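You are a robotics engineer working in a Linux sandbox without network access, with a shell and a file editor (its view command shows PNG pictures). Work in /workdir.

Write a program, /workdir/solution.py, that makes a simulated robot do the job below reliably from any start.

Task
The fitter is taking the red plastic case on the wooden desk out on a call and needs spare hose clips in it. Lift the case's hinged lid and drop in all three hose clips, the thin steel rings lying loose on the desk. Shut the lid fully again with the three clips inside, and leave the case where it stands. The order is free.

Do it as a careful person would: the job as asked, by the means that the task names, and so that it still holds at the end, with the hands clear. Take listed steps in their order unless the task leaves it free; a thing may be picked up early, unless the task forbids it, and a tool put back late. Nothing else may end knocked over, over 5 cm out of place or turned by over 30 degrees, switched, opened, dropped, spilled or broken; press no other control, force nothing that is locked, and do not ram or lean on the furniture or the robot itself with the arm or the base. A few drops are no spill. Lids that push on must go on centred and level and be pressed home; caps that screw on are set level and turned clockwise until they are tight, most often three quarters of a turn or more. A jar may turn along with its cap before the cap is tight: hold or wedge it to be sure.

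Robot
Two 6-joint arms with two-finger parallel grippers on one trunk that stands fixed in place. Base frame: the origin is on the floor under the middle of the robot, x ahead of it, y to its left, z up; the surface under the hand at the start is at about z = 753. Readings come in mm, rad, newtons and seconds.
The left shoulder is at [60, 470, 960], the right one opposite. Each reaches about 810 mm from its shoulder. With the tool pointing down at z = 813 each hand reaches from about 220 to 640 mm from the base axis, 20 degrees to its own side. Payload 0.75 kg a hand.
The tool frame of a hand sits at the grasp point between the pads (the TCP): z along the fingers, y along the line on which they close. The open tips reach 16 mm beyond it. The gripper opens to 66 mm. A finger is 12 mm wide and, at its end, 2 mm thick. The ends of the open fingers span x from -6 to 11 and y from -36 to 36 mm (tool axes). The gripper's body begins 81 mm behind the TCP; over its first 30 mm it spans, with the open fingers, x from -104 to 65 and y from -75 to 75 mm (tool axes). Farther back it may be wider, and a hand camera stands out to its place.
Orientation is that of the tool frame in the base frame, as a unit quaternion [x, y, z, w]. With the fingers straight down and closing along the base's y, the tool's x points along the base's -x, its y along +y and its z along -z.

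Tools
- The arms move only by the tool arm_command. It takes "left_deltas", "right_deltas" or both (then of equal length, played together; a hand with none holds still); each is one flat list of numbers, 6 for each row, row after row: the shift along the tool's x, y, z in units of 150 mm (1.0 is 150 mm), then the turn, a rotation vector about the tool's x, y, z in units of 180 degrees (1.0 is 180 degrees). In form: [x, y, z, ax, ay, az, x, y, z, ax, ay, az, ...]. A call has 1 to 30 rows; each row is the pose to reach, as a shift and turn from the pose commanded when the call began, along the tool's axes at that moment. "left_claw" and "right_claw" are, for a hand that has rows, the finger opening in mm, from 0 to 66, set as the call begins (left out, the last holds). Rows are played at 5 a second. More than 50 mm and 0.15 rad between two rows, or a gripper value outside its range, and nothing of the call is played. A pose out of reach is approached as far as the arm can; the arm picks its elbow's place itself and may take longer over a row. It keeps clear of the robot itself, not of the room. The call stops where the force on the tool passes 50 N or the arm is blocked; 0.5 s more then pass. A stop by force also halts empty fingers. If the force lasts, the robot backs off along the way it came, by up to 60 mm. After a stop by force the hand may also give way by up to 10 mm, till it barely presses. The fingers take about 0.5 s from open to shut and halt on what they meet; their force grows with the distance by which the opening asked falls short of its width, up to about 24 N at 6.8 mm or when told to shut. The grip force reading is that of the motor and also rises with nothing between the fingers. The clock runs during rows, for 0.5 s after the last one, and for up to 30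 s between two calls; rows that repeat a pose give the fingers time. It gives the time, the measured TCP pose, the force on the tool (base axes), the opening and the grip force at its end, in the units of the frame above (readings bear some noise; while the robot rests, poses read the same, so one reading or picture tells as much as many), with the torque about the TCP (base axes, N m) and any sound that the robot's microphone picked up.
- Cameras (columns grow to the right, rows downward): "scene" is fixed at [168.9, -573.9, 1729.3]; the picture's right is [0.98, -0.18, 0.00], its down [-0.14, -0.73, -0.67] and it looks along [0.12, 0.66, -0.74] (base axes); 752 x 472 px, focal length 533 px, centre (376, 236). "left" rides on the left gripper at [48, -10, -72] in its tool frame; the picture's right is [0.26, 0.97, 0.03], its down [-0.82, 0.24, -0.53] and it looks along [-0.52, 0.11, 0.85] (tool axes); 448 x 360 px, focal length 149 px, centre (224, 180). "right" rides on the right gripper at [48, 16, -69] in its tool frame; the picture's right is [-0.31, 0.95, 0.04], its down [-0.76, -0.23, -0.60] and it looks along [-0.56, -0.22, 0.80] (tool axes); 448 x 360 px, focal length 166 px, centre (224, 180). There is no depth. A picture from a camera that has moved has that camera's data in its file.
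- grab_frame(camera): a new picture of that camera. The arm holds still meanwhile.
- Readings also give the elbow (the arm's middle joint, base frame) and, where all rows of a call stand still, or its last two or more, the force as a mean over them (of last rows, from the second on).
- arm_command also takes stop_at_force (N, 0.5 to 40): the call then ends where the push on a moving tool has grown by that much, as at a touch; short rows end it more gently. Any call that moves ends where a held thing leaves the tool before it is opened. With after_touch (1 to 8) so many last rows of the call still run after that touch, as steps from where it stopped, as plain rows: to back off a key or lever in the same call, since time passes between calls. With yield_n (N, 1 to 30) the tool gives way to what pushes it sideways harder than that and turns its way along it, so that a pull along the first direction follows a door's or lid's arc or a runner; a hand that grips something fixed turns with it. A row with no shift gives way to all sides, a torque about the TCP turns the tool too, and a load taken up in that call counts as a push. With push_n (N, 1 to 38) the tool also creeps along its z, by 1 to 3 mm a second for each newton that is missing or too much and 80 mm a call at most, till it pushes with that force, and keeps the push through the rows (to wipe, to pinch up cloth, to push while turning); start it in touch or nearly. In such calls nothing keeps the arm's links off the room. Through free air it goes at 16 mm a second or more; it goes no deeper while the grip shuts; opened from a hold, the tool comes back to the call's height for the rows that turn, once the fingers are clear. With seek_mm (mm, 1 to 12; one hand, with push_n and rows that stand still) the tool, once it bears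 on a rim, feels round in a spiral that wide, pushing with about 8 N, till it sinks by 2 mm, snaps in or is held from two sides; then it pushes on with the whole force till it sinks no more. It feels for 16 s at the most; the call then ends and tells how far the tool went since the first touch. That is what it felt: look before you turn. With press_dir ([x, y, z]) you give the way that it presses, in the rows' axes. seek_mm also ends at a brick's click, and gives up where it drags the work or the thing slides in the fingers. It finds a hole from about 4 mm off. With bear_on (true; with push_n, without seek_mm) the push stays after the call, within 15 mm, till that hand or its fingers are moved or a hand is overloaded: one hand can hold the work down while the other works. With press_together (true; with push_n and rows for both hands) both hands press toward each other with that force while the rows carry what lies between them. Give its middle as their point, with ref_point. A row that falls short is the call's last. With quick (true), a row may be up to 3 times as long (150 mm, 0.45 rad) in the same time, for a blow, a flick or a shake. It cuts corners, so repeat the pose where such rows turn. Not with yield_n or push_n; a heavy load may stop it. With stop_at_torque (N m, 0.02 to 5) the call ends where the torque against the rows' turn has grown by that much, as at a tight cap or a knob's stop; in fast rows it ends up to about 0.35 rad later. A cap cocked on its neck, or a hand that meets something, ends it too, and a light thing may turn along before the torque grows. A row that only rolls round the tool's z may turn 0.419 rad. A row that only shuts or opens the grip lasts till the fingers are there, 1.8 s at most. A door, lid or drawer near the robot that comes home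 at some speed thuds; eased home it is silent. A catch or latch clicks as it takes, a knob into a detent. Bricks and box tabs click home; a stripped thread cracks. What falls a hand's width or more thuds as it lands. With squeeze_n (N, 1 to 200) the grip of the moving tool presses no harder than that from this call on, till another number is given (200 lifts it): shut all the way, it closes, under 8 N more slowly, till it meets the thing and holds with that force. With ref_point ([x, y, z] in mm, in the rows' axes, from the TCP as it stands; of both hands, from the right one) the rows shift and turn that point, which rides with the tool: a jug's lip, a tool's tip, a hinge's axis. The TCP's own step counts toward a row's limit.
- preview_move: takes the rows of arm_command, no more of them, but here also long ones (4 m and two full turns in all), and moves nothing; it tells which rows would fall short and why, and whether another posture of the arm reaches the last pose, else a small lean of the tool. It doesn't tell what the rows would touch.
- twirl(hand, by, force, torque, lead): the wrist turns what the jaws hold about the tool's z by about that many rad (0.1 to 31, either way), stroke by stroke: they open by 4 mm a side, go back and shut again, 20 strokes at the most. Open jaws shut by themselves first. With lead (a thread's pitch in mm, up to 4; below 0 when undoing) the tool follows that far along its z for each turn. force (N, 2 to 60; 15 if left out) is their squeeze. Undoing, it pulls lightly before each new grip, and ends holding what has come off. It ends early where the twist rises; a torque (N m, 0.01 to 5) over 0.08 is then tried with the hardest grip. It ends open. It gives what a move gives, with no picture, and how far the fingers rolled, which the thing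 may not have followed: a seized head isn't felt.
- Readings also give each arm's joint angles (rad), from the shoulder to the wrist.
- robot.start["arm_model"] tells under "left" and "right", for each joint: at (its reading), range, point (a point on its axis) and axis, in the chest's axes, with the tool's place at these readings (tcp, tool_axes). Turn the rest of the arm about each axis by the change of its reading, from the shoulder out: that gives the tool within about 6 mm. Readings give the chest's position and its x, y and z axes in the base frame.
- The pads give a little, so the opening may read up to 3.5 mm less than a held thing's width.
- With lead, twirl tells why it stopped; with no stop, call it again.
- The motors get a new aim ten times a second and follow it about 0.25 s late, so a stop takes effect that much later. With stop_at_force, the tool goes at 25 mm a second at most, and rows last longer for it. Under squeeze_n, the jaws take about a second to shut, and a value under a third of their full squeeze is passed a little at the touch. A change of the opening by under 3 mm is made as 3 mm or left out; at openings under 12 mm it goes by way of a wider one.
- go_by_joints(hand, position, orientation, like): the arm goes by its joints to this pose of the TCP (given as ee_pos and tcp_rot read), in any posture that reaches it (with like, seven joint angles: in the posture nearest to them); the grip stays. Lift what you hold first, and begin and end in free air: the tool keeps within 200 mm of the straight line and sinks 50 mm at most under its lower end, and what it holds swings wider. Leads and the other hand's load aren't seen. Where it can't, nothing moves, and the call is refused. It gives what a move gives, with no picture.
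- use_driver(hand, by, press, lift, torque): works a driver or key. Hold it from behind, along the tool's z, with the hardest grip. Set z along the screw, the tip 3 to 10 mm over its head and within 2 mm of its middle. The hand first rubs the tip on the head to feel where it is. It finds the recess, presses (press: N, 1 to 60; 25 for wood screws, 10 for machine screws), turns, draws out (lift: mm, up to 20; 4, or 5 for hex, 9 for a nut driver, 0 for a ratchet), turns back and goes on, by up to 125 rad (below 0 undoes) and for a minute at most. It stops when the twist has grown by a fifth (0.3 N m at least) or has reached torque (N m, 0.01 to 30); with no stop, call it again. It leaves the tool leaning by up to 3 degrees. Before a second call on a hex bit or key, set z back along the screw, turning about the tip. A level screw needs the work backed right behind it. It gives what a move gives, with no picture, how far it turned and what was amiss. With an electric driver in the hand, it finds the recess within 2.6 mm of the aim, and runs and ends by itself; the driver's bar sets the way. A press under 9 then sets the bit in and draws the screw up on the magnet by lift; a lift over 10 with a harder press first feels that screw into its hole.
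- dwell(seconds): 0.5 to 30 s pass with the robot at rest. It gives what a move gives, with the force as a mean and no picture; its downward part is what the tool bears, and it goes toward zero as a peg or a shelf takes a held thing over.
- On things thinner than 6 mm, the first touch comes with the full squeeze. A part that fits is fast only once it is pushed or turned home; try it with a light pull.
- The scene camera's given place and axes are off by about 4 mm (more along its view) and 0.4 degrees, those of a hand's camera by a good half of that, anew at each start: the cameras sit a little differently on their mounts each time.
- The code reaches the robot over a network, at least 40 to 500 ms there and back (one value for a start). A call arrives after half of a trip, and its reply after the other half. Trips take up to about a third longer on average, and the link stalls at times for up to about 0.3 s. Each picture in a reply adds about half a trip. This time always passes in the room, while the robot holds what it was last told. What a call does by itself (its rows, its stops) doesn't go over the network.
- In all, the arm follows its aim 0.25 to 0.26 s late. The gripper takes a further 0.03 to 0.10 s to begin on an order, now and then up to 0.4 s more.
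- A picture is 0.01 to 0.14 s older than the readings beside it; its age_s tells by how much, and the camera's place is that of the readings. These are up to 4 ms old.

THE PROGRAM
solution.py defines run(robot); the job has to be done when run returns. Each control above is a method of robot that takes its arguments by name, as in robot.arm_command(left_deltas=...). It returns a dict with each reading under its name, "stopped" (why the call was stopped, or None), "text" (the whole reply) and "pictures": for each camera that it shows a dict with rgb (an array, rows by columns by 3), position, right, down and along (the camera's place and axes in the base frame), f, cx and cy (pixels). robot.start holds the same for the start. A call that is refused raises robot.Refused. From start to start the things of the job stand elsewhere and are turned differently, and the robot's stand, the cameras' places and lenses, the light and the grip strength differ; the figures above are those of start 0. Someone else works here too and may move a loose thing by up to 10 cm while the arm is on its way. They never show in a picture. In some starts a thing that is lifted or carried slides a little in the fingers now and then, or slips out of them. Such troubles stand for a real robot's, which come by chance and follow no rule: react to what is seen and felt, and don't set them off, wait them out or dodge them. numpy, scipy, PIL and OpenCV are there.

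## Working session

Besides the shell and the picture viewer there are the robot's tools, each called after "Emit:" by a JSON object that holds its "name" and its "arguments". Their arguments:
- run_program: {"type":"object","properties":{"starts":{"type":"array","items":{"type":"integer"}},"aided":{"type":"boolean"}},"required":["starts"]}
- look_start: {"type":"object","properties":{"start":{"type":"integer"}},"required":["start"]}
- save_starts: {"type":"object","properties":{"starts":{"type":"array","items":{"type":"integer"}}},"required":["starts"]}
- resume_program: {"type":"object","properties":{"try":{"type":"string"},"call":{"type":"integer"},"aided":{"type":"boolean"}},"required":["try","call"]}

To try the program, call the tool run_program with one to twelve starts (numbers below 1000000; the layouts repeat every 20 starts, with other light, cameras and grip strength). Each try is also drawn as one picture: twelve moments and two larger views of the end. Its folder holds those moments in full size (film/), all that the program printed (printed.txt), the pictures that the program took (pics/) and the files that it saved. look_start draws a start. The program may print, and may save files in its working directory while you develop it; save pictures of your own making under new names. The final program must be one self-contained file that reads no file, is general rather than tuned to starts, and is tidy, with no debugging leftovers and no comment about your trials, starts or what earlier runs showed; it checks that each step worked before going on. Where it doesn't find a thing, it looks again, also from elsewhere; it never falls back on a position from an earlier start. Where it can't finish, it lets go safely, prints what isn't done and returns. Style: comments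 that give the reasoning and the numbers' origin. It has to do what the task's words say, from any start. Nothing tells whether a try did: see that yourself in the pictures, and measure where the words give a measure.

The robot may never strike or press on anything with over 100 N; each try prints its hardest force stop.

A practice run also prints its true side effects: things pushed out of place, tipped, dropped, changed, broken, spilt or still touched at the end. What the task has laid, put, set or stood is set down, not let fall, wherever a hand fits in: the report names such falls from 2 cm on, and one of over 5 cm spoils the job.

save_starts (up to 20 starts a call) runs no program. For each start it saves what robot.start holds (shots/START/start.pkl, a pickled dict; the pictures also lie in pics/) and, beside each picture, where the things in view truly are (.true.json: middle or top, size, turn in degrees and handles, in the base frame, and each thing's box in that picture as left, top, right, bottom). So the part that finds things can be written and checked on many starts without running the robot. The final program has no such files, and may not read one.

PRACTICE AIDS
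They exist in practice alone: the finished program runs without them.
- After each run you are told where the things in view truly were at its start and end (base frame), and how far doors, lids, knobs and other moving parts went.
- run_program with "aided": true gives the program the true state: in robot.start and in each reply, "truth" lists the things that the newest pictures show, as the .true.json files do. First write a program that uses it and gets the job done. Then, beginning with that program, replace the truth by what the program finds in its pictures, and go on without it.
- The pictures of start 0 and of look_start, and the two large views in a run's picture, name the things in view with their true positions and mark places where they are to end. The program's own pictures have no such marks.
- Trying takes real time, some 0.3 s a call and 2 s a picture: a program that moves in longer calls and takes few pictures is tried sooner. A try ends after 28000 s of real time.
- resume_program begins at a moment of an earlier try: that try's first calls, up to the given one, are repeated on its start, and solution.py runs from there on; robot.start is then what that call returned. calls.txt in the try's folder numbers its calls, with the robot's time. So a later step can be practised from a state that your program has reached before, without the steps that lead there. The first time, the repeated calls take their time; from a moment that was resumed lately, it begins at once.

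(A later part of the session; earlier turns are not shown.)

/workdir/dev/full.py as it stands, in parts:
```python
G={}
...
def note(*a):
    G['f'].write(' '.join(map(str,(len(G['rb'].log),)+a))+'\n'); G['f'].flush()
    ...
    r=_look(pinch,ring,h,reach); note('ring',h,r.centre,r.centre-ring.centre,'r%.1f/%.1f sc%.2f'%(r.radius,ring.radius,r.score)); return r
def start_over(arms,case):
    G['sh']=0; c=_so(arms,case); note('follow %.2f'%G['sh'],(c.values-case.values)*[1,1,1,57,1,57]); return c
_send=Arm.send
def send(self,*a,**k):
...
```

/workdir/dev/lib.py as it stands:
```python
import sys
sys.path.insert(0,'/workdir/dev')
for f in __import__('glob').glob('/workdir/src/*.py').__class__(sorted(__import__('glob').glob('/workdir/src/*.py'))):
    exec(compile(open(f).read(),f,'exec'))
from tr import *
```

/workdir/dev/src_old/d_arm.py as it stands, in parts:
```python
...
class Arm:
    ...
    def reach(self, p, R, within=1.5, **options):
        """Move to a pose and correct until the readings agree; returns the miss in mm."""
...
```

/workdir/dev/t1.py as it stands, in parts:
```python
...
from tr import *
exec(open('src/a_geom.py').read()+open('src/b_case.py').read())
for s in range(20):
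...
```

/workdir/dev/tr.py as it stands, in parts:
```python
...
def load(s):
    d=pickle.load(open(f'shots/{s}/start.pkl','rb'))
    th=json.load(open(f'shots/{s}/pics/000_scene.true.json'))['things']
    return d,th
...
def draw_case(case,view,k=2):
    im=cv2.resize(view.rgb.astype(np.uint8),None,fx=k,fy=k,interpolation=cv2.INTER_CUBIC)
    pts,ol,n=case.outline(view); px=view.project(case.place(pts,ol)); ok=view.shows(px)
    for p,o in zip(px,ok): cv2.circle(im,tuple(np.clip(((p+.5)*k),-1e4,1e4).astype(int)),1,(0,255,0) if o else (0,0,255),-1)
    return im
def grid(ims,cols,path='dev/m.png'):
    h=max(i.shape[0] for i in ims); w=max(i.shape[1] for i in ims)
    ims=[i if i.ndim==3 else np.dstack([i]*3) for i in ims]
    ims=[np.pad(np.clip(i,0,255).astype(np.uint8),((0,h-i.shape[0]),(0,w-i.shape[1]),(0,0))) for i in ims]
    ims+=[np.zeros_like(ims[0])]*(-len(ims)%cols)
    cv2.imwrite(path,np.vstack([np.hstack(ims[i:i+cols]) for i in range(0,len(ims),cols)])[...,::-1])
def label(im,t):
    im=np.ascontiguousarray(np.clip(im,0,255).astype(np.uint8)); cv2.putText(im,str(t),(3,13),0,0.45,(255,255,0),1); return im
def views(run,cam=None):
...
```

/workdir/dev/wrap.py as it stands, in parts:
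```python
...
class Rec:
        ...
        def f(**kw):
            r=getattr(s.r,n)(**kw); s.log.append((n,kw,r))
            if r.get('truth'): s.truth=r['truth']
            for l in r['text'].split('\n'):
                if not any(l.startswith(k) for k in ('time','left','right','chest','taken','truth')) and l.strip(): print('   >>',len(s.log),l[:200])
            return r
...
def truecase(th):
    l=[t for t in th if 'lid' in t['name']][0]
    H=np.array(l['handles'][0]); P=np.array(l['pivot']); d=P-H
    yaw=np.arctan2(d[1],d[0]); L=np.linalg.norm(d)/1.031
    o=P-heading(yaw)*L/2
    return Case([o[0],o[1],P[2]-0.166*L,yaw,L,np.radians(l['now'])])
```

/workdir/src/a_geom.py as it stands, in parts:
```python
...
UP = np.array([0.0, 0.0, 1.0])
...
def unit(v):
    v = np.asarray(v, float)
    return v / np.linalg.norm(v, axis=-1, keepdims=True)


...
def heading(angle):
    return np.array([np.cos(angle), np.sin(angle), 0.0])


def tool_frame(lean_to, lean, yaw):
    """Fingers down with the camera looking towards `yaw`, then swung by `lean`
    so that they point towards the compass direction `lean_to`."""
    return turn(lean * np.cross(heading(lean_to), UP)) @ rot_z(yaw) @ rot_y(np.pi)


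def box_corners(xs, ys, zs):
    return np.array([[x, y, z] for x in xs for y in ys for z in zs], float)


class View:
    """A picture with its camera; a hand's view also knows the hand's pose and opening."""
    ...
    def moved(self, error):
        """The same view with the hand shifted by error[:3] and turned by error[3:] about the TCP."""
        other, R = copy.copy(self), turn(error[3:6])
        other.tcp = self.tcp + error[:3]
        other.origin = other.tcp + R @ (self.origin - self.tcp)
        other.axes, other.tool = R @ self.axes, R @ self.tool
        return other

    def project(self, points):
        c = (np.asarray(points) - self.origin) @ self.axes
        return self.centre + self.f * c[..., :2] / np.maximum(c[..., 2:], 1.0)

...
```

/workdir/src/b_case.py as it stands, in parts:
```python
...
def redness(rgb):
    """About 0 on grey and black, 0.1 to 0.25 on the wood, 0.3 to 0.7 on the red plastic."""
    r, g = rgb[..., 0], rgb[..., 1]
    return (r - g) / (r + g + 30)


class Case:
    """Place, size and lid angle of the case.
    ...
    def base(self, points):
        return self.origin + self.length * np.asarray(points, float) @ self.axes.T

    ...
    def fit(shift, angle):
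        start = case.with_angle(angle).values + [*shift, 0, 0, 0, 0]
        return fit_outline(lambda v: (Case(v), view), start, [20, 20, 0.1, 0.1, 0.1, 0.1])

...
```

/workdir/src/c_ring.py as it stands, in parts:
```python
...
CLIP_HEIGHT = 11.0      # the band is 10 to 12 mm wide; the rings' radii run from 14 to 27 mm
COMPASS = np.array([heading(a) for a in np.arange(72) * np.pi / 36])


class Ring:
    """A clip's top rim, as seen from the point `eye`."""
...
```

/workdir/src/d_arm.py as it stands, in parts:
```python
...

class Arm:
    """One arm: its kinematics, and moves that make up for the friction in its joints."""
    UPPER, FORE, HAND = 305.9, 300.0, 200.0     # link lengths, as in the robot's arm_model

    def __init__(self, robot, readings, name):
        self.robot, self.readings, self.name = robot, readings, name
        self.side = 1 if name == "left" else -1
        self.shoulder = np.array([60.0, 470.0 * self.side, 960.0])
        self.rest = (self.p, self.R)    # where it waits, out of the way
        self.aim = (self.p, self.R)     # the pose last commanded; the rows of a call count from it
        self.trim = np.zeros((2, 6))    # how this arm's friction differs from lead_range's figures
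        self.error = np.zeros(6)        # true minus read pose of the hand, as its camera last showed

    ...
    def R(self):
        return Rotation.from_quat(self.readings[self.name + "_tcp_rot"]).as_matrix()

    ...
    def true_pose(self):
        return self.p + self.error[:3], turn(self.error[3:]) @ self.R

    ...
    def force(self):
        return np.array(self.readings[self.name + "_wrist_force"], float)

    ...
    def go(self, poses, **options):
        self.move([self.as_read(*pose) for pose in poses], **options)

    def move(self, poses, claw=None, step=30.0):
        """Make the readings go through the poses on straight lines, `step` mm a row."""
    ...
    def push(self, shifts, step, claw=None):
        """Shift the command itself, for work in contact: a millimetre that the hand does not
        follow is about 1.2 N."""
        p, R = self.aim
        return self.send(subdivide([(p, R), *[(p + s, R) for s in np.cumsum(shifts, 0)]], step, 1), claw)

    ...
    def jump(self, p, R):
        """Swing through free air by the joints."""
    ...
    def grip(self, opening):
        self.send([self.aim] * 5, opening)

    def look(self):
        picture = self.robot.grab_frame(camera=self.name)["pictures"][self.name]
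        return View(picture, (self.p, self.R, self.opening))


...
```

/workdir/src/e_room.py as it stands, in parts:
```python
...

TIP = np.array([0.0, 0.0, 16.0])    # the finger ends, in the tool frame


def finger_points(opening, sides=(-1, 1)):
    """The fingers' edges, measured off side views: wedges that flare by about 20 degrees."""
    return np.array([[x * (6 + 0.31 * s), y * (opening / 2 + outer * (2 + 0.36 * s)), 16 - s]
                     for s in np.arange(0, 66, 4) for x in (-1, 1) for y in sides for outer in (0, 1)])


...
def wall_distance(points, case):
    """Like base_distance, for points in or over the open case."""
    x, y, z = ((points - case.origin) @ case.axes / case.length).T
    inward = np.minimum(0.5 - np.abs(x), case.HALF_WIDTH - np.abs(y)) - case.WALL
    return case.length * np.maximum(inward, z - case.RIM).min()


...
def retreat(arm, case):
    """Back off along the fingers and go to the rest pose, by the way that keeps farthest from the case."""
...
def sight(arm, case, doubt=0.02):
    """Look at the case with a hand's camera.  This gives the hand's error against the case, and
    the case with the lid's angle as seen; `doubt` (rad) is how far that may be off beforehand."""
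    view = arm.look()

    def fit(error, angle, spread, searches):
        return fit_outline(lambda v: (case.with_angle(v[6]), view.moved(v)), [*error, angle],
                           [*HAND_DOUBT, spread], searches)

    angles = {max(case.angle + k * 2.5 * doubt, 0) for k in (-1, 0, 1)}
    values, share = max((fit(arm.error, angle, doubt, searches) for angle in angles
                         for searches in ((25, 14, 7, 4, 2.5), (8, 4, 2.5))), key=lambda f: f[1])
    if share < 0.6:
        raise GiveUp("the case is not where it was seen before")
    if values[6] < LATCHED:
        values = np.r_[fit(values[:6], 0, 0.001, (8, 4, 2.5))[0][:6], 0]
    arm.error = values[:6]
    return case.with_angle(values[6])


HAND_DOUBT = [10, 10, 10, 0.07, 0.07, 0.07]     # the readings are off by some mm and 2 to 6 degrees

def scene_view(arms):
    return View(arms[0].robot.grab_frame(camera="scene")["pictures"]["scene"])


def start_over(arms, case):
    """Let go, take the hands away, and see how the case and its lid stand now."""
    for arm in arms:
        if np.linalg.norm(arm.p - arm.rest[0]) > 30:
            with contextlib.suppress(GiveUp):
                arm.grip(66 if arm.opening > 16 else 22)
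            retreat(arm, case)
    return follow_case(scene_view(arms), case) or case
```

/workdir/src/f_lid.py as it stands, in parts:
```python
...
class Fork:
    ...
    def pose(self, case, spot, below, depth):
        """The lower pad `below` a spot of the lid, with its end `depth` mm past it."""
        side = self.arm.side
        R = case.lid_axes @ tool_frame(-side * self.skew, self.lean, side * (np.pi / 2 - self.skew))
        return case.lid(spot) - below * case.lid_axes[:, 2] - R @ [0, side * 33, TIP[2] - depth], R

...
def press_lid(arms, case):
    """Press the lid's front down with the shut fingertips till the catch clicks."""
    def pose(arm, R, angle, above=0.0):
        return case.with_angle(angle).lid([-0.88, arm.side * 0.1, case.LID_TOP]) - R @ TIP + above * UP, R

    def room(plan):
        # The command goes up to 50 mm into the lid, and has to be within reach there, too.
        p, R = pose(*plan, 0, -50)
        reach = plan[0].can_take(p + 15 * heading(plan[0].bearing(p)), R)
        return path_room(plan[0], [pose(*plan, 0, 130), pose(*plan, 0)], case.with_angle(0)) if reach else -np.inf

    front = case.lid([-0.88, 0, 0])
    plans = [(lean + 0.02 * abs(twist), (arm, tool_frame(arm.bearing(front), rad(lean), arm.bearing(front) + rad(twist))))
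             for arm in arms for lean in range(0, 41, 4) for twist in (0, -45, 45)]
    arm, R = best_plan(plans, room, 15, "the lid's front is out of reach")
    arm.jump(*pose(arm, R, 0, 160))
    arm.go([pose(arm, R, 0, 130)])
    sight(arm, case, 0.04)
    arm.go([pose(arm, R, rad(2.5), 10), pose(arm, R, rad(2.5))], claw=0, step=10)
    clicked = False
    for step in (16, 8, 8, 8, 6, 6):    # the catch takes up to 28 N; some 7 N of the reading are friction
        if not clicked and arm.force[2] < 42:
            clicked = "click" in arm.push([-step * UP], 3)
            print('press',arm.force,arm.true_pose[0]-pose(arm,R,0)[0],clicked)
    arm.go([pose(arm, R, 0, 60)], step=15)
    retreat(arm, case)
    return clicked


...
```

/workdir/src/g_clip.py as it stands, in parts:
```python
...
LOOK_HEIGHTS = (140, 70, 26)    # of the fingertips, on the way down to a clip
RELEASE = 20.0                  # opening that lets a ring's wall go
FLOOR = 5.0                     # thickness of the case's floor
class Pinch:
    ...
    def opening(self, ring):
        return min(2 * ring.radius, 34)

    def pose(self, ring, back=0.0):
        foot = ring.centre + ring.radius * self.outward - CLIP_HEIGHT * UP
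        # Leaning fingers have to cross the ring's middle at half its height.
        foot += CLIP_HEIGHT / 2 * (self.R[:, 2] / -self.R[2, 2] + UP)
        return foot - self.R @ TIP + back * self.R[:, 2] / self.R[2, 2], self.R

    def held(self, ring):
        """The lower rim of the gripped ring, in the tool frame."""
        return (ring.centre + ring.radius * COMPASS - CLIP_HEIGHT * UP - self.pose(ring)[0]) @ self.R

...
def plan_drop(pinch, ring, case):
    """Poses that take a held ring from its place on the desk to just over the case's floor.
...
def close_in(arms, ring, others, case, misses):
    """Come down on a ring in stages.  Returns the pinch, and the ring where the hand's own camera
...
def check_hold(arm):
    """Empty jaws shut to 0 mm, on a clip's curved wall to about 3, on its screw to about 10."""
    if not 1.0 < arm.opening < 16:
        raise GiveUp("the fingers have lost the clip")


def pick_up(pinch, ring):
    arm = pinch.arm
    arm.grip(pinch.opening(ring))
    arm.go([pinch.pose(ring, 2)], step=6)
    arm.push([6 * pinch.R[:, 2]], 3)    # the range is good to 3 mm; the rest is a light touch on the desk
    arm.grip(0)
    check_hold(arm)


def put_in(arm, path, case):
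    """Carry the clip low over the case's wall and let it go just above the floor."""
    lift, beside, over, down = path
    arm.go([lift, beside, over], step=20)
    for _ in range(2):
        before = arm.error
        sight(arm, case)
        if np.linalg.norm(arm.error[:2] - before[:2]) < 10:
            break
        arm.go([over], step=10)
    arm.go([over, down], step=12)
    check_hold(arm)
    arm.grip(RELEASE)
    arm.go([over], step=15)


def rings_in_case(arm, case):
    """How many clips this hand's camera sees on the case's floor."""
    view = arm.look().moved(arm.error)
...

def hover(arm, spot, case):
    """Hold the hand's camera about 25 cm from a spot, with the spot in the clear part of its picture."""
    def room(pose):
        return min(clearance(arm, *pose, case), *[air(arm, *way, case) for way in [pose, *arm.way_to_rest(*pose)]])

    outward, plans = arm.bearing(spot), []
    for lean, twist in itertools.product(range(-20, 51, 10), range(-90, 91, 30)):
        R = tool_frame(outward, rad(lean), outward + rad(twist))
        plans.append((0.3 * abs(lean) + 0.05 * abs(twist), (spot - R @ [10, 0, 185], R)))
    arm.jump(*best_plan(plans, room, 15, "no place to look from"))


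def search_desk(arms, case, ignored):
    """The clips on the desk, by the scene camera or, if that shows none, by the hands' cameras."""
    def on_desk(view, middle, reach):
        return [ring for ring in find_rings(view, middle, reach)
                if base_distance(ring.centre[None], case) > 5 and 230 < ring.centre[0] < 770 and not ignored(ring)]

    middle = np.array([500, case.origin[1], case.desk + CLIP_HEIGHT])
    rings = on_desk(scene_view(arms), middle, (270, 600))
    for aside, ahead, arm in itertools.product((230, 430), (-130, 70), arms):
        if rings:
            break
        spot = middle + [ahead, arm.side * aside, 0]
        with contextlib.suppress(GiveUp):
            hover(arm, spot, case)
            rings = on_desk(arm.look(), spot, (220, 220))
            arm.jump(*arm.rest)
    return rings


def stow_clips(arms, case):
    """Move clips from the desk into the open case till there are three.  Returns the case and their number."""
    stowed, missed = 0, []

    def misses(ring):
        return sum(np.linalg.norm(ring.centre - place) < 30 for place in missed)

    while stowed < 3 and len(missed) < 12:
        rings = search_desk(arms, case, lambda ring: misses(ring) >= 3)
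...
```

View /workdir/dev/m.png

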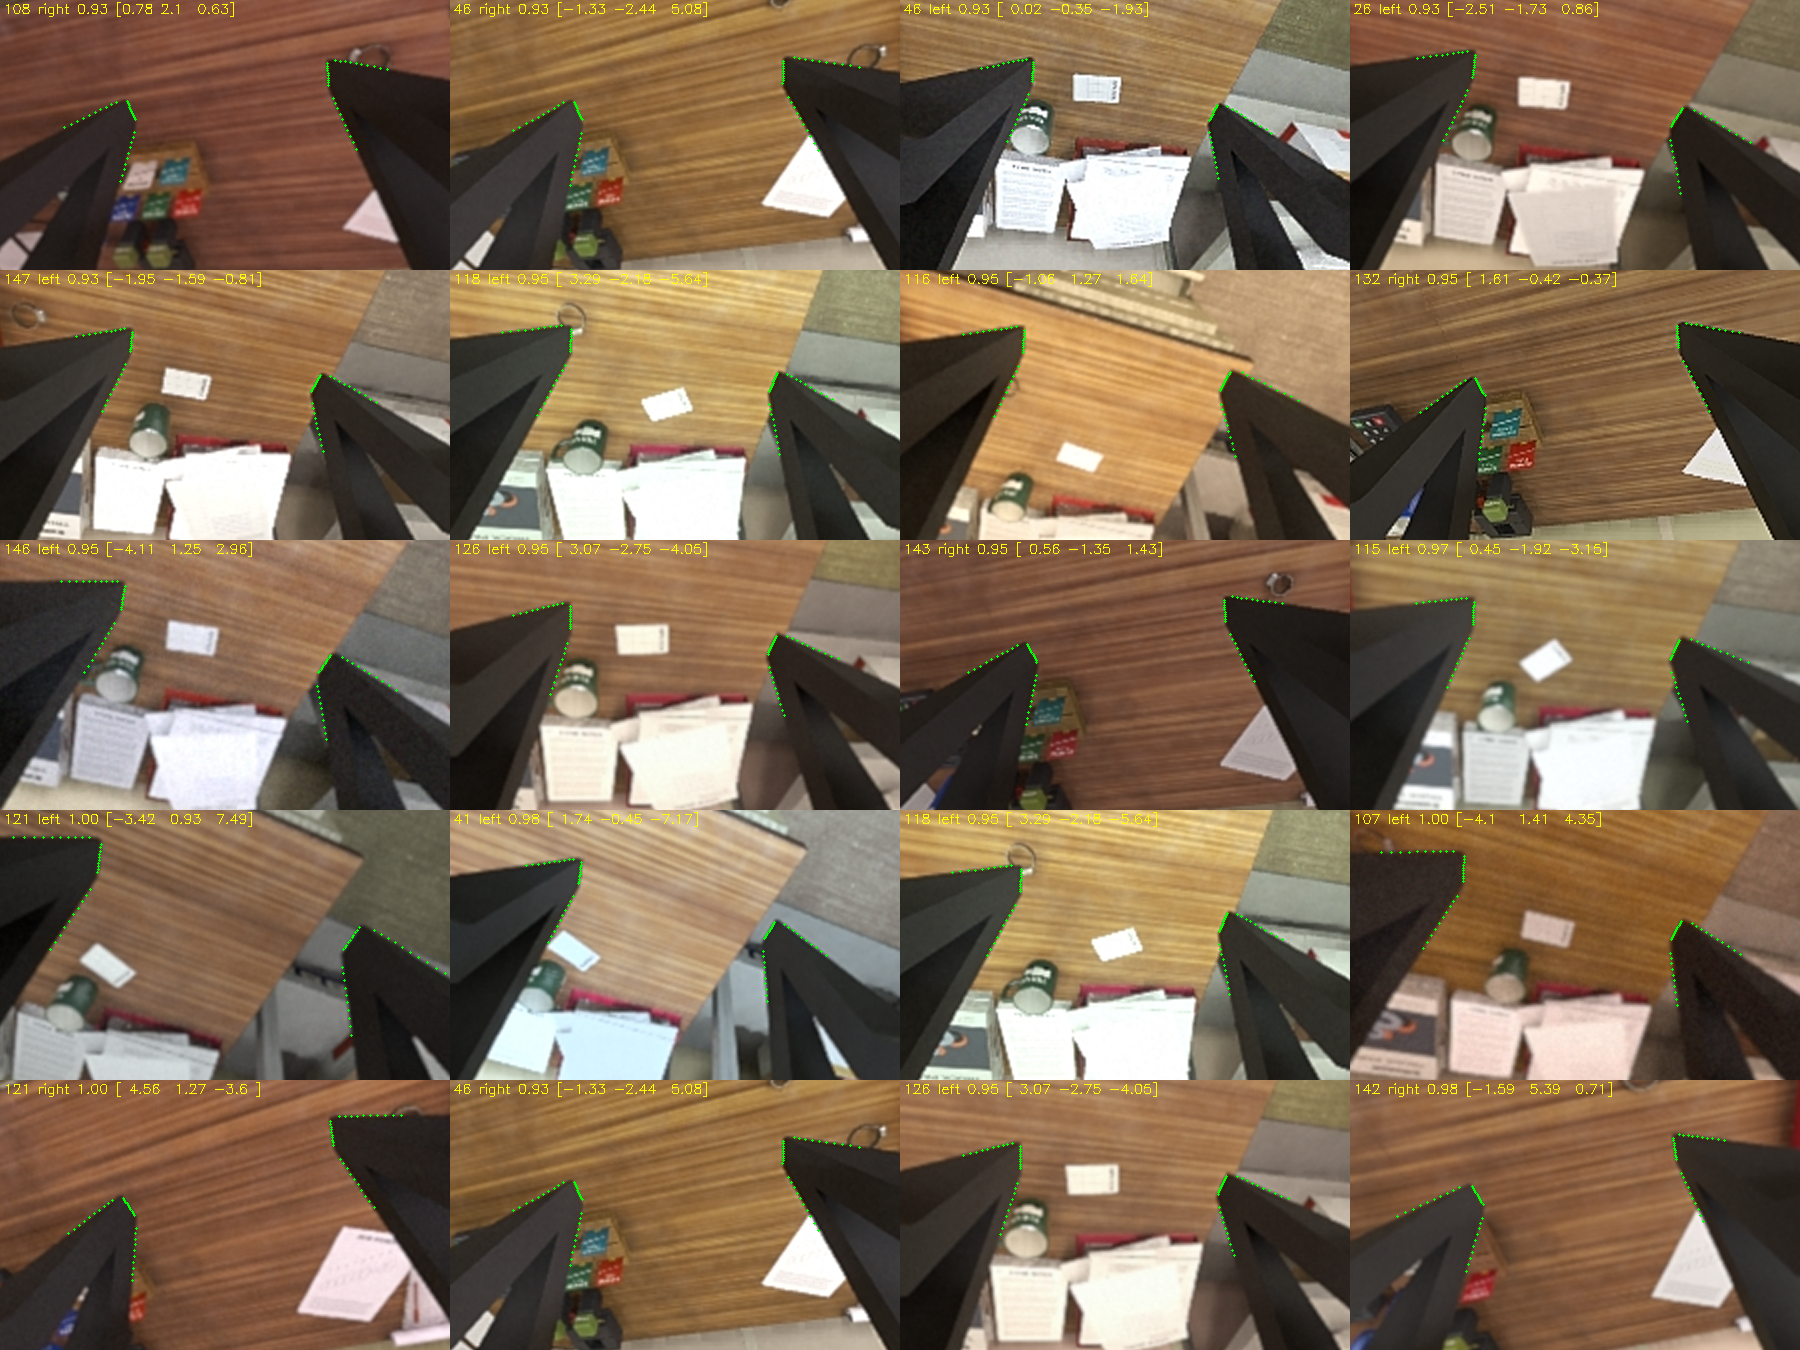

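```bash
cd /workdir; python3 - <<'E'
s=open('src/d_arm.py').read()
s=s.replace('''class Arm:''','''class Fingertips:
    """The dark outline of the open fingertips in their own hand's picture."""
    # Corners in the tool frame, with y counted from the pad; averaged over many pictures.
    CORNERS = np.array([[13.8, 10.1, -9], [8.4, -0.1, 16], [-2.1, -0.1, 16], [-10.8, 2.3, -9]])

    def __init__(self, p, R, opening):
        edges = np.linspace(self.CORNERS[:-1], self.CORNERS[1:], 14, axis=1)[:, 2:-1] + [0, opening / 2, 0]
        self.edges = p + np.vstack([edges, edges[:, ::-1] * [1, -1, 1]]) @ R.T

    @staticmethod
    def cue(rgb):
        return -0.3 * np.log(rgb.sum(-1) + 60)

    @staticmethod
    def place(points, _):
        return points

    def outline(self, view):
        along = np.diff(view.project(self.edges), axis=1).reshape(-1, 2)
        return self.edges[:, :-1].reshape(-1, 3), np.zeros(len(along)), unit(along[:, ::-1] * [-1, 1])


class Arm:''')
s=s.replace('''        picture = self.robot.grab_frame(camera=self.name)["pictures"][self.name]
        return View(picture, (self.p, self.R, self.opening))
''','''        """A view from the hand.  The camera's given place is off by up to 8 mm, so the first
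        picture that shows the open fingertips well is used to set it right."""
        picture = self.robot.grab_frame(camera=self.name)["pictures"][self.name]
        hand = self.p, self.R, self.opening

        def shifted(shift):
            return {**picture, "position": picture["position"] + self.R @ shift}

        if not self.camera_shift.any() and self.opening > 60:
            tips = Fingertips(*hand)
            shift, share = fit_outline(lambda s: (tips, View(shifted(s))), np.zeros(3), [3, 3, 3])
            self.camera_shift = shift * (share > 0.85)
        return View(shifted(self.camera_shift), hand)
''')
s=s.replace('''        self.error = np.zeros(6) ''','''        self.camera_shift = np.zeros(3)  # true minus given place of the camera, in the tool frame
        self.error = np.zeros(6) ''')
open('src/d_arm.py','w').write(s)
E
cat > dev/s1.py <<'E'
exec(open('/workdir/dev/lib.py').read())
def sights(run):
    s,log=pickle.load(open(f'runs/{run}/log.pkl','rb')); rd=dict(s); out={}
    class Rb:
        def grab_frame(_,camera): return r
    arms={n:Arm(Rb(),rd,n) for n in ('left','right')}; r=s
    for a in arms.values(): a.look()
    for i,(n,kw,r) in enumerate(log):
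        rd.update({k:v for k,v in r.items() if k!='pictures'})
        if 'dbg' in r: out[i+1]=(arms[kw['camera']].look(),*r['dbg'],r.get('truth'))
    return out
if __name__=='__main__':
    ims=[]; _f=fit_outline
    def fit_outline(*a,**k):
        r=_f(*a,**k); S.append(r[1]); return r
    for run,idx in zip(sys.argv[1::2],sys.argv[2::2]):
        S=[]; ss=sights(run)
        for i in eval(idx) or ss:
            v,cv,e0,e1,a,th=ss[i]; c=Case(cv); S=[]
            class A: error=e0; look=lambda: v
            try: c=sight(A,c,*a)
            except GiveUp: pass
            ims.append(label(cv2.resize(draw_case(c,v.moved(A.error),2),(600,482),interpolation=cv2.INTER_AREA),'%s %d %.2f a%.1f %s'%(run[9:],i,max(S),np.degrees(c.angle),(A.error*[1,1,1,57,57,57]).round())))
    grid(ims,3)
E
python3 dev/s1.py 027_start3 33,56,81,83,126,128,130 027_start115 272,274
```

```text
(no output)
```

View /workdir/dev/m.png

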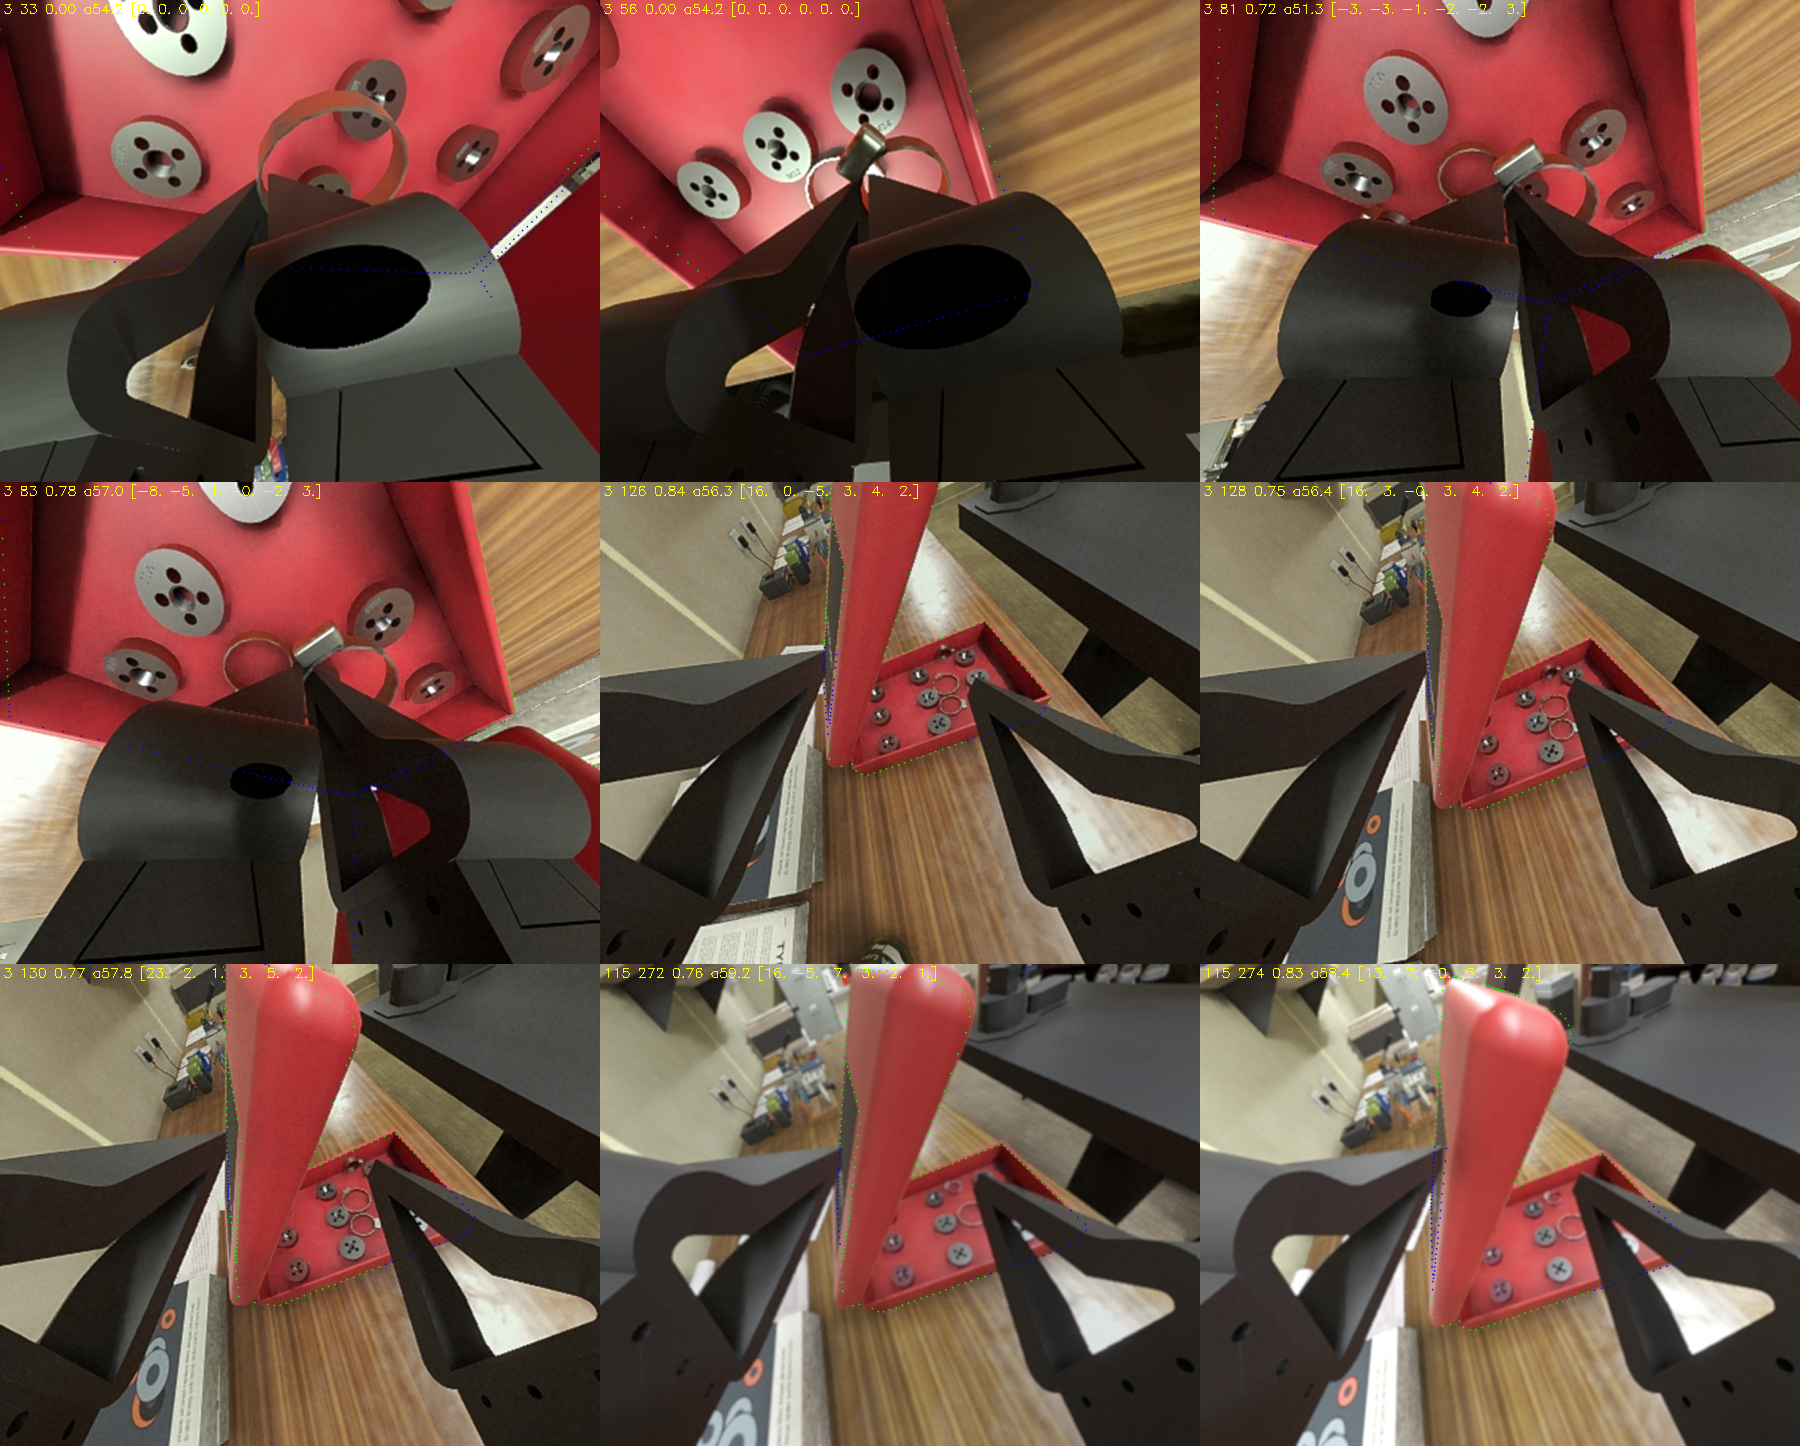

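```bash
cd /workdir; cat > dev/d1.py <<'E'
exec(open('/workdir/dev/lib.py').read())
for run in ['022_start%d'%s for s in (0,3,4,10,12,16)]+['023_start0','023_start3','021_start13','021_start21']:
    s,vs=views(run); th=max([v[3] or [] for v in vs],key=lambda th:sum('die' in t['name'] for t in th)); c=Case(truecase(th))
    D=[t for t in th if 'die' in t['name']]
    print(run,c.length.round(),D[0]['size'],(D[0]['foot_top_z']-c.desk).round(1),sorted([tuple(((t['centre']-c.origin)@c.axes/c.length*1000).round()[:2].astype(int).tolist()) for t in D]))
E
python3 dev/d1.py
```

```text
022_start0 357.0 [36.0, 36.0, 14.0] [ 5.2 19.2] [(-313, 191), (-312, -193), (2, -190), (5, 197), (6, 5), (315, -195), (316, 0)]
022_start3 333.0 [41.0, 41.0, 15.0] [ 5.2 20.2] [(-314, 189), (-312, -193), (-306, -4), (4, 195), (313, -195), (317, -3)]
022_start4 323.0 [37.0, 37.0, 15.0] [ 4.6 18.6] [(-315, 191), (-314, -194), (-307, -2), (-1, -191), (4, 4), (5, 196), (316, -195), (317, 1)]
022_start10 334.0 [40.0, 40.0, 15.0] [ 4.4 18.4] [(-314, 190), (-313, -195), (-305, -2), (0, -189), (3, 199), (310, 200), (315, -193)]
022_start12 326.0 [36.0, 36.0, 13.0] [ 4.2 18.2] [(-316, 190), (-306, -3), (3, 196), (4, 3), (308, 199), (317, 0)]
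022_start16 350.0 [37.0, 37.0, 14.0] [ 4.1 18.1] [(-314, 187), (-311, -194), (-304, -4), (1, -191), (315, -193)]
023_start0 357.0 [36.0, 36.0, 14.0] [ 5.2 19.2] [(-313, 191), (-312, -193), (-306, -2), (2, -190), (5, 197), (6, 5), (310, 199), (315, -195), (316, 0)]
023_start3 333.0 [41.0, 41.0, 15.0] [ 5.3 20.3] [(-312, 190), (-311, -194), (-304, -2), (1, -190), (5, 5), (6, 198), (309, 199), (316, -194), (317, -2)]
021_start13 317.0 [41.0, 41.0, 14.0] [ 3.7 17.7] [(-318, 189), (-315, -200), (-309, -6), (1, -193), (4, 3), (4, 196), (310, 199), (317, -195), (317, -2)]
021_start21 363.0 [40.0, 40.0, 15.0] [ 5.3 20.3] [(-313, 188), (-309, -196), (-304, -5), (3, -193), (7, 194), (8, 3), (308, 199), (318, -196), (318, -2)]
```

```bash
cd /workdir; python3 - <<'E'
s=open('src/a_geom.py').read()
s=s.replace('''def tool_frame(''','''COMPASS = np.array([heading(a) for a in np.arange(72) * np.pi / 36])


def tool_frame(''')
open('src/a_geom.py','w').write(s)
s=open('src/c_ring.py').read()
s=s.replace("COMPASS = np.array([heading(a) for a in np.arange(72) * np.pi / 36])\n","")
open('src/c_ring.py','w').write(s)

s=open('src/b_case.py').read()
s=s.replace('''def fit_outline(''','''class Dies:
    """The nine steel dies in the case: landmarks for a camera too close to see the case's edges."""
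    GRID = box_corners((-0.312, 0, 0.312), (-0.194, 0, 0.194), (0,))
    TOP, RADIUS = 19.0, 19.0

    def __init__(self, case, radius=RADIUS):
        self.middles, self.radius = case.base(self.GRID) + self.TOP * UP, radius

    @staticmethod
    def cue(rgb):
        return -redness(rgb)

    def place(self, directions, which):
        return self.middles[which] + self.radius * directions

    def outline(self, view):
        directions, which = np.tile(COMPASS[::4], (9, 1)), np.repeat(np.arange(9), 18)
        rim = self.place(directions, which)
        along = view.project(rim + np.cross(UP, directions)) - view.project(rim)
        return directions, which, unit(along[:, ::-1] * [-1, 1])


def fit_outline(''')
open('src/b_case.py','w').write(s)

s=open('src/e_room.py').read()
s=s.replace("TIP = np.array([0.0, 0.0, 16.0])    # the finger ends, in the tool frame","TIP = np.array([3.0, 0.0, 16.0])    # the middle of the finger ends, in the tool frame")
s=s.replace("[[x * (6 + 0.31 * s), y","[[2 + x * (6.5 + 0.31 * s), y")
s=s.replace('''    values, share = max((fit(arm.error, angle, doubt, searches) for angle in angles
                         for searches in ((25, 14, 7, 4, 2.5), (8, 4, 2.5))), key=lambda f: f[1])
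''','''    fits = [fit(arm.error, angle, doubt, searches) for angle in angles
            for searches in ((25, 14, 7, 4, 2.5), (8, 4, 2.5))]
    values, share = max(fits, key=lambda f: f[1] - 0.012 * abs(f[0][6] - case.angle) / doubt)
''')
s=s.replace('''def scene_view(''','''def sight_dies(arm, view, case):
    """Get the hand's error from a view into the open case.  False if the dies are not where they should be."""
    fits = [fit_outline(lambda v: (Dies(case, v[6]), view.moved(v)),
                        [*(arm.error + [x, y, 0, 0, 0, 0]), Dies.RADIUS], [*HAND_DOUBT, 1])
            for x in (0, -18, 18) for y in (0, -18, 18)]
    values, share = max(fits, key=lambda f: f[1] - np.linalg.norm(f[0][:3] - arm.error[:3]) / 200)
    if share > 0.55:
        arm.error = values[:6]
    return share > 0.55


def scene_view(''')
s=s.replace("def start_over(arms, case):","def start_over(arms, case, opening=66.0):").replace("arm.grip(66 if arm.opening > 16 else 22)","arm.grip(np.clip(arm.opening, opening, 66))")
open('src/e_room.py','w').write(s)

g=open('src/g_clip.py').read()
a=g.index('    def pose(self, ring'); b=g.index('    def held')
g=g[:a]+'''    def pose(self, ring, height=0.0):
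        """With the fingertips `height` over the desk.  The last stretch follows the camera's line of
        sight to the fingertips, so that a wrong range to the ring does not put them beside it."""
        slope = (self.R @ (TIP - CAMERA))[:2] / (self.R @ (TIP - CAMERA))[2]
        slope *= min(1, 0.6 / (np.linalg.norm(slope) + 1e-9))
        near = min(height, LOOK_HEIGHTS[-1])
        tip = ring.centre + ring.radius * self.outward + [*(slope * (near - CLIP_HEIGHT / 2)), near - CLIP_HEIGHT]
        return tip - self.R @ TIP + (height - near) * self.R[:, 2] / self.R[2, 2], self.R

'''+g[b:]
a=g.index('def pick_up'); b=g.index('def hover')
g=g[:a]+'''def pick_up(pinch, ring):
    """Feel down to the desk in small steps, since the arm is as stiff as 4 N/mm near its shoulder."""
    arm = pinch.arm
    arm.grip(pinch.opening(ring))
    arm.go([pinch.pose(ring, 7)], step=5)
    touch = min(arm.force[2], 9) + 5        # friction alone reads 5 to 9 N on the way down
    for _ in range(8):
        if arm.force[2] < touch:
            arm.push([pinch.pose(ring, 0)[0] - pinch.pose(ring, 2.5)[0]], 3)
    arm.move([(arm.p + UP, arm.R)])         # pads that bear on the desk would not slide shut
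    arm.grip(0)
    check_hold(arm)


def put_in(arm, path, case):
    """Carry the clip low over the case's wall and let it go just above the floor."""
    *way, over, (p, R) = path
    arm.go([*way, over], step=20)
    check_hold(arm)
    sure = sight_dies(arm, arm.look(), case)
    arm.go([over, (p if sure else p + 15 * UP, R)], step=12)
    check_hold(arm)
    arm.grip(RELEASE)
    arm.go([over], step=15)


'''+g[b:]
g=g[:g.index('def stow_clips')]+'''def count_inside(arms, case):
    """How many clips a hand's camera sees in the case; the other one looks if that is under three."""
    most = 0
    for arm in arms:
        if most < 3:
            with contextlib.suppress(GiveUp):
                hover(arm, case.base([-0.155, 0, 0]), case)
                view = arm.look()
                sight_dies(arm, view, case)
                rings = find_rings(view.moved(arm.error), case.origin + (FLOOR + CLIP_HEIGHT) * UP,
                                   (0.55 * case.length, 0.45 * case.length))
                most = max(most, sum(wall_distance(ring.centre[None], case) > 0 for ring in rings))
                retreat(arm, case)
    return most


def stow_clips(arms, case):
    """Move clips from the desk into the open case till there are three.  Returns the case and their number."""
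    inside, missed = 0, []

    def misses(ring):
        return sum(np.linalg.norm(ring.centre - place) < 30 for place in missed)

    for attempt in range(1, 15):
        rings = sorted(search_desk(arms, case, lambda ring: misses(ring) >= 3), key=misses)
        if not rings:
            return case, max(inside, count_inside(arms, case))
        try:
            pinch, ring = close_in(arms, rings[0], rings[1:], case, misses(rings[0]))
            path = plan_drop(pinch, ring, case)
            pick_up(pinch, ring)
            put_in(pinch.arm, path, case)
            retreat(pinch.arm, case)
        except GiveUp as trouble:
            print(f"{trouble}; looking again")
            missed.append(rings[0].centre)
            case = start_over(arms, case, RELEASE)
        # The count goes by sight: a clip that slipped out of the fingers may have fallen in or out.
        if attempt >= 3:
            inside = count_inside(arms, case)
            if inside >= 3:
                break
    return case, inside


'''
open('src/g_clip.py','w').write(g)
s=open('src/e_room.py').read()
s=s.replace("\n\n\ndef finger_points","\nCAMERA = np.array([47.0, 0.0, -70.0])   # about where the hands' cameras sit\n\n\ndef finger_points")
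open('src/e_room.py','w').write(s)
s=open('src/h_job.py').read()
s=s.replace("        arm.jump(*arm.rest)\n    undone","        arm.look()      # sets the camera's place right\n        arm.jump(*arm.rest)\n    undone")
open('src/h_job.py','w').write(s)
s=open('src/f_lid.py').read()
s=s.replace("            print('press',arm.force,arm.true_pose[0]-pose(arm,R,0)[0],clicked)\n","")
open('src/f_lid.py','w').write(s)
s=open('dev/full.py').read()
s=s.replace("def start_over(arms,case):\n    G['sh']=0; c=_so(arms,case)","def start_over(arms,case,*a):\n    G['sh']=0; c=_so(arms,case,*a)")
s=s.replace("_send=Arm.send","""_sd=sight_dies; _ci=count_inside; _fr=find_rings
def sight_dies(arm,view,case):
    G['sh']=0; r=_sd(arm,view,case); note('dies %.2f'%G['sh'],arm.error[:3],np.degrees(arm.error[3:])); G['rb'].log[-1][2]['dies']=(case.values,arm.error); return r
def find_rings(view,mid,reach,*a):
    r=_fr(view,mid,reach,*a)
    if reach[0]>60: note('rings',*['%s r%.0f %.2f;'%(x.centre[:2].round(),x.radius,x.score) for x in r])
    return r
_send=Arm.send""")
open('dev/full.py','w').write(s)
E
sh dev/mk.sh full; python3 -c "import solution"
```

```text
(no output)
```

Emit:
{"name": "run_program", "arguments": {"starts": [3,115,105,109], "aided": true}}

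```text
start 3: the program ran to its end; ended at 228 s after 140 calls; force stops 0; side effects: none; picture: runs/028_start3/film.png
truly, at the start (base frame, mm): tool case lid middle [502.0, 48.0, 854.0], turned to 8.4 degrees (shut 0.0, open 60.0); hose clip middle [445.0, -268.0, 762.0], turned -126.0 degrees; hose clip middle [541.0, 296.0, 762.0], turned -157.0 degrees; hose clip middle [603.0, -181.0, 762.0], turned -22.0 degrees
truly, at the end (base frame, mm): tool case lid middle [509.0, 42.0, 830.0], turned to -0.0 degrees (shut 0.0, open 60.0); hose clip middle [456.0, 70.0, 766.0], turned 123.0 degrees
truly, parts that move: tool case lid turns from 0 (shut) to 60 (open) degrees: 8.4 at the start, -0 to 52.7 on the way, -0 at the end; far pedestal top drawer slides from 0 (shut) to 400 (open) mm: 20 at the start, 20 to 20 on the way, 20 at the end; middle pedestal top drawer slides from 0 (shut) to 400 (open) mm: 0 at the start, 0 to 0 on the way, 0 at the end
   >> 131 heard: click
The three clips are in the case and its lid is shut.

start 115: the program ran to its end; ended at 287 s after 171 calls; force stops 0; side effects: none; picture: runs/028_start115/film.png
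truly, at the start (base frame, mm): tool case lid middle [502.0, 68.0, 843.0], turned to 5.5 degrees (shut 0.0, open 60.0); hose clip middle [445.0, -244.0, 758.0], turned 152.0 degrees; hose clip middle [312.0, 347.0, 758.0], turned 82.0 degrees; hose clip middle [541.0, -327.0, 758.0], turned -92.0 degrees
truly, at the end (base frame, mm): tool case lid middle [500.0, 69.0, 827.0], turned to -0.0 degrees (shut 0.0, open 60.0); hose clip middle [454.0, 98.0, 763.0], turned 33.0 degrees; supplier card middle [580.0, 517.0, 754.0], turned 49.0 degrees; far pedestal top drawer middle [410.0, 554.0, 581.0], slid to 20.0 (shut 0.0, open 400.0)
truly, parts that move: tool case lid turns from 0 (shut) to 60 (open) degrees: 5.5 at the start, -0 to 55.7 on the way, -0 at the end; far pedestal top drawer slides from 0 (shut) to 400 (open) mm: 20 at the start, 20 to 20 on the way, 20 at the end; middle pedestal top drawer slides from 0 (shut) to 400 (open) mm: 46.2 at the start, 46.2 to 46.2 on the way, 46.2 at the end
a clip is no longer where it was seen; looking again
a clip is no longer where it was seen; looking again
a clip is no longer where it was seen; looking again
   >> 162 heard: click
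The three clips are in the case and its lid is shut.

start 105: the program ran to its end; ended at 254 s after 145 calls; force stops 0; side effects: none; picture: runs/028_start105/film.png
truly, at the start (base frame, mm): tool case lid middle [550.0, 103.0, 819.0], turned to -0.0 degrees (shut 0.0, open 60.0); hose clip middle [385.0, -115.0, 746.0], turned 148.0 degrees; hose clip middle [374.0, 427.0, 746.0], turned 162.0 degrees; hose clip middle [639.0, -259.0, 746.0], turned -57.0 degrees
truly, at the end (base frame, mm): tool case lid middle [555.0, 102.0, 820.0], turned to 0.2 degrees (shut 0.0, open 60.0); hose clip middle [515.0, 22.0, 751.0], turned -92.0 degrees; hose clip middle [500.0, 128.0, 751.0], turned 81.0 degrees
truly, parts that move: tool case lid turns from 0 (shut) to 60 (open) degrees: -0 at the start, -0 to 53.1 on the way, 0.2 at the end; far pedestal top drawer slides from 0 (shut) to 400 (open) mm: 20 at the start, 20 to 20 on the way, 20 at the end
   >> 136 heard: click
The three clips are in the case and its lid is shut.

start 109: the program ran to its end; ended at 268 s after 165 calls; force stops 0; side effects: none; picture: runs/028_start109/film.png
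truly, at the start (base frame, mm): tool case lid middle [526.0, 107.0, 823.0], turned to -0.0 degrees (shut 0.0, open 60.0); hose clip middle [479.0, -280.0, 750.0], turned 174.0 degrees; hose clip middle [431.0, 450.0, 750.0], turned -16.0 degrees; hose clip middle [541.0, -271.0, 750.0], turned -133.0 degrees
truly, at the end (base frame, mm): tool case lid middle [525.0, 104.0, 823.0], turned to -0.0 degrees (shut 0.0, open 60.0); hose clip middle [487.0, 25.0, 755.0], turned -155.0 degrees; hose clip middle [467.0, 128.0, 755.0], turned -105.0 degrees
truly, parts that move: tool case lid turns from 0 (shut) to 60 (open) degrees: -0 at the start, -0 to 52.8 on the way, -0 at the end; far pedestal top drawer slides from 0 (shut) to 400 (open) mm: 20 at the start, 20 to 20 on the way, 20 at the end; far pedestal middle drawer slides from 0 (shut) to 400 (open) mm: 0 at the start, 0 to 0 on the way, 0 at the end; middle pedestal top drawer slides from 0 (shut) to 400 (open) mm: 42 at the start, 42 to 42 on the way, 42 at the end
   >> 156 heard: click
The three clips are in the case and its lid is shut.
```

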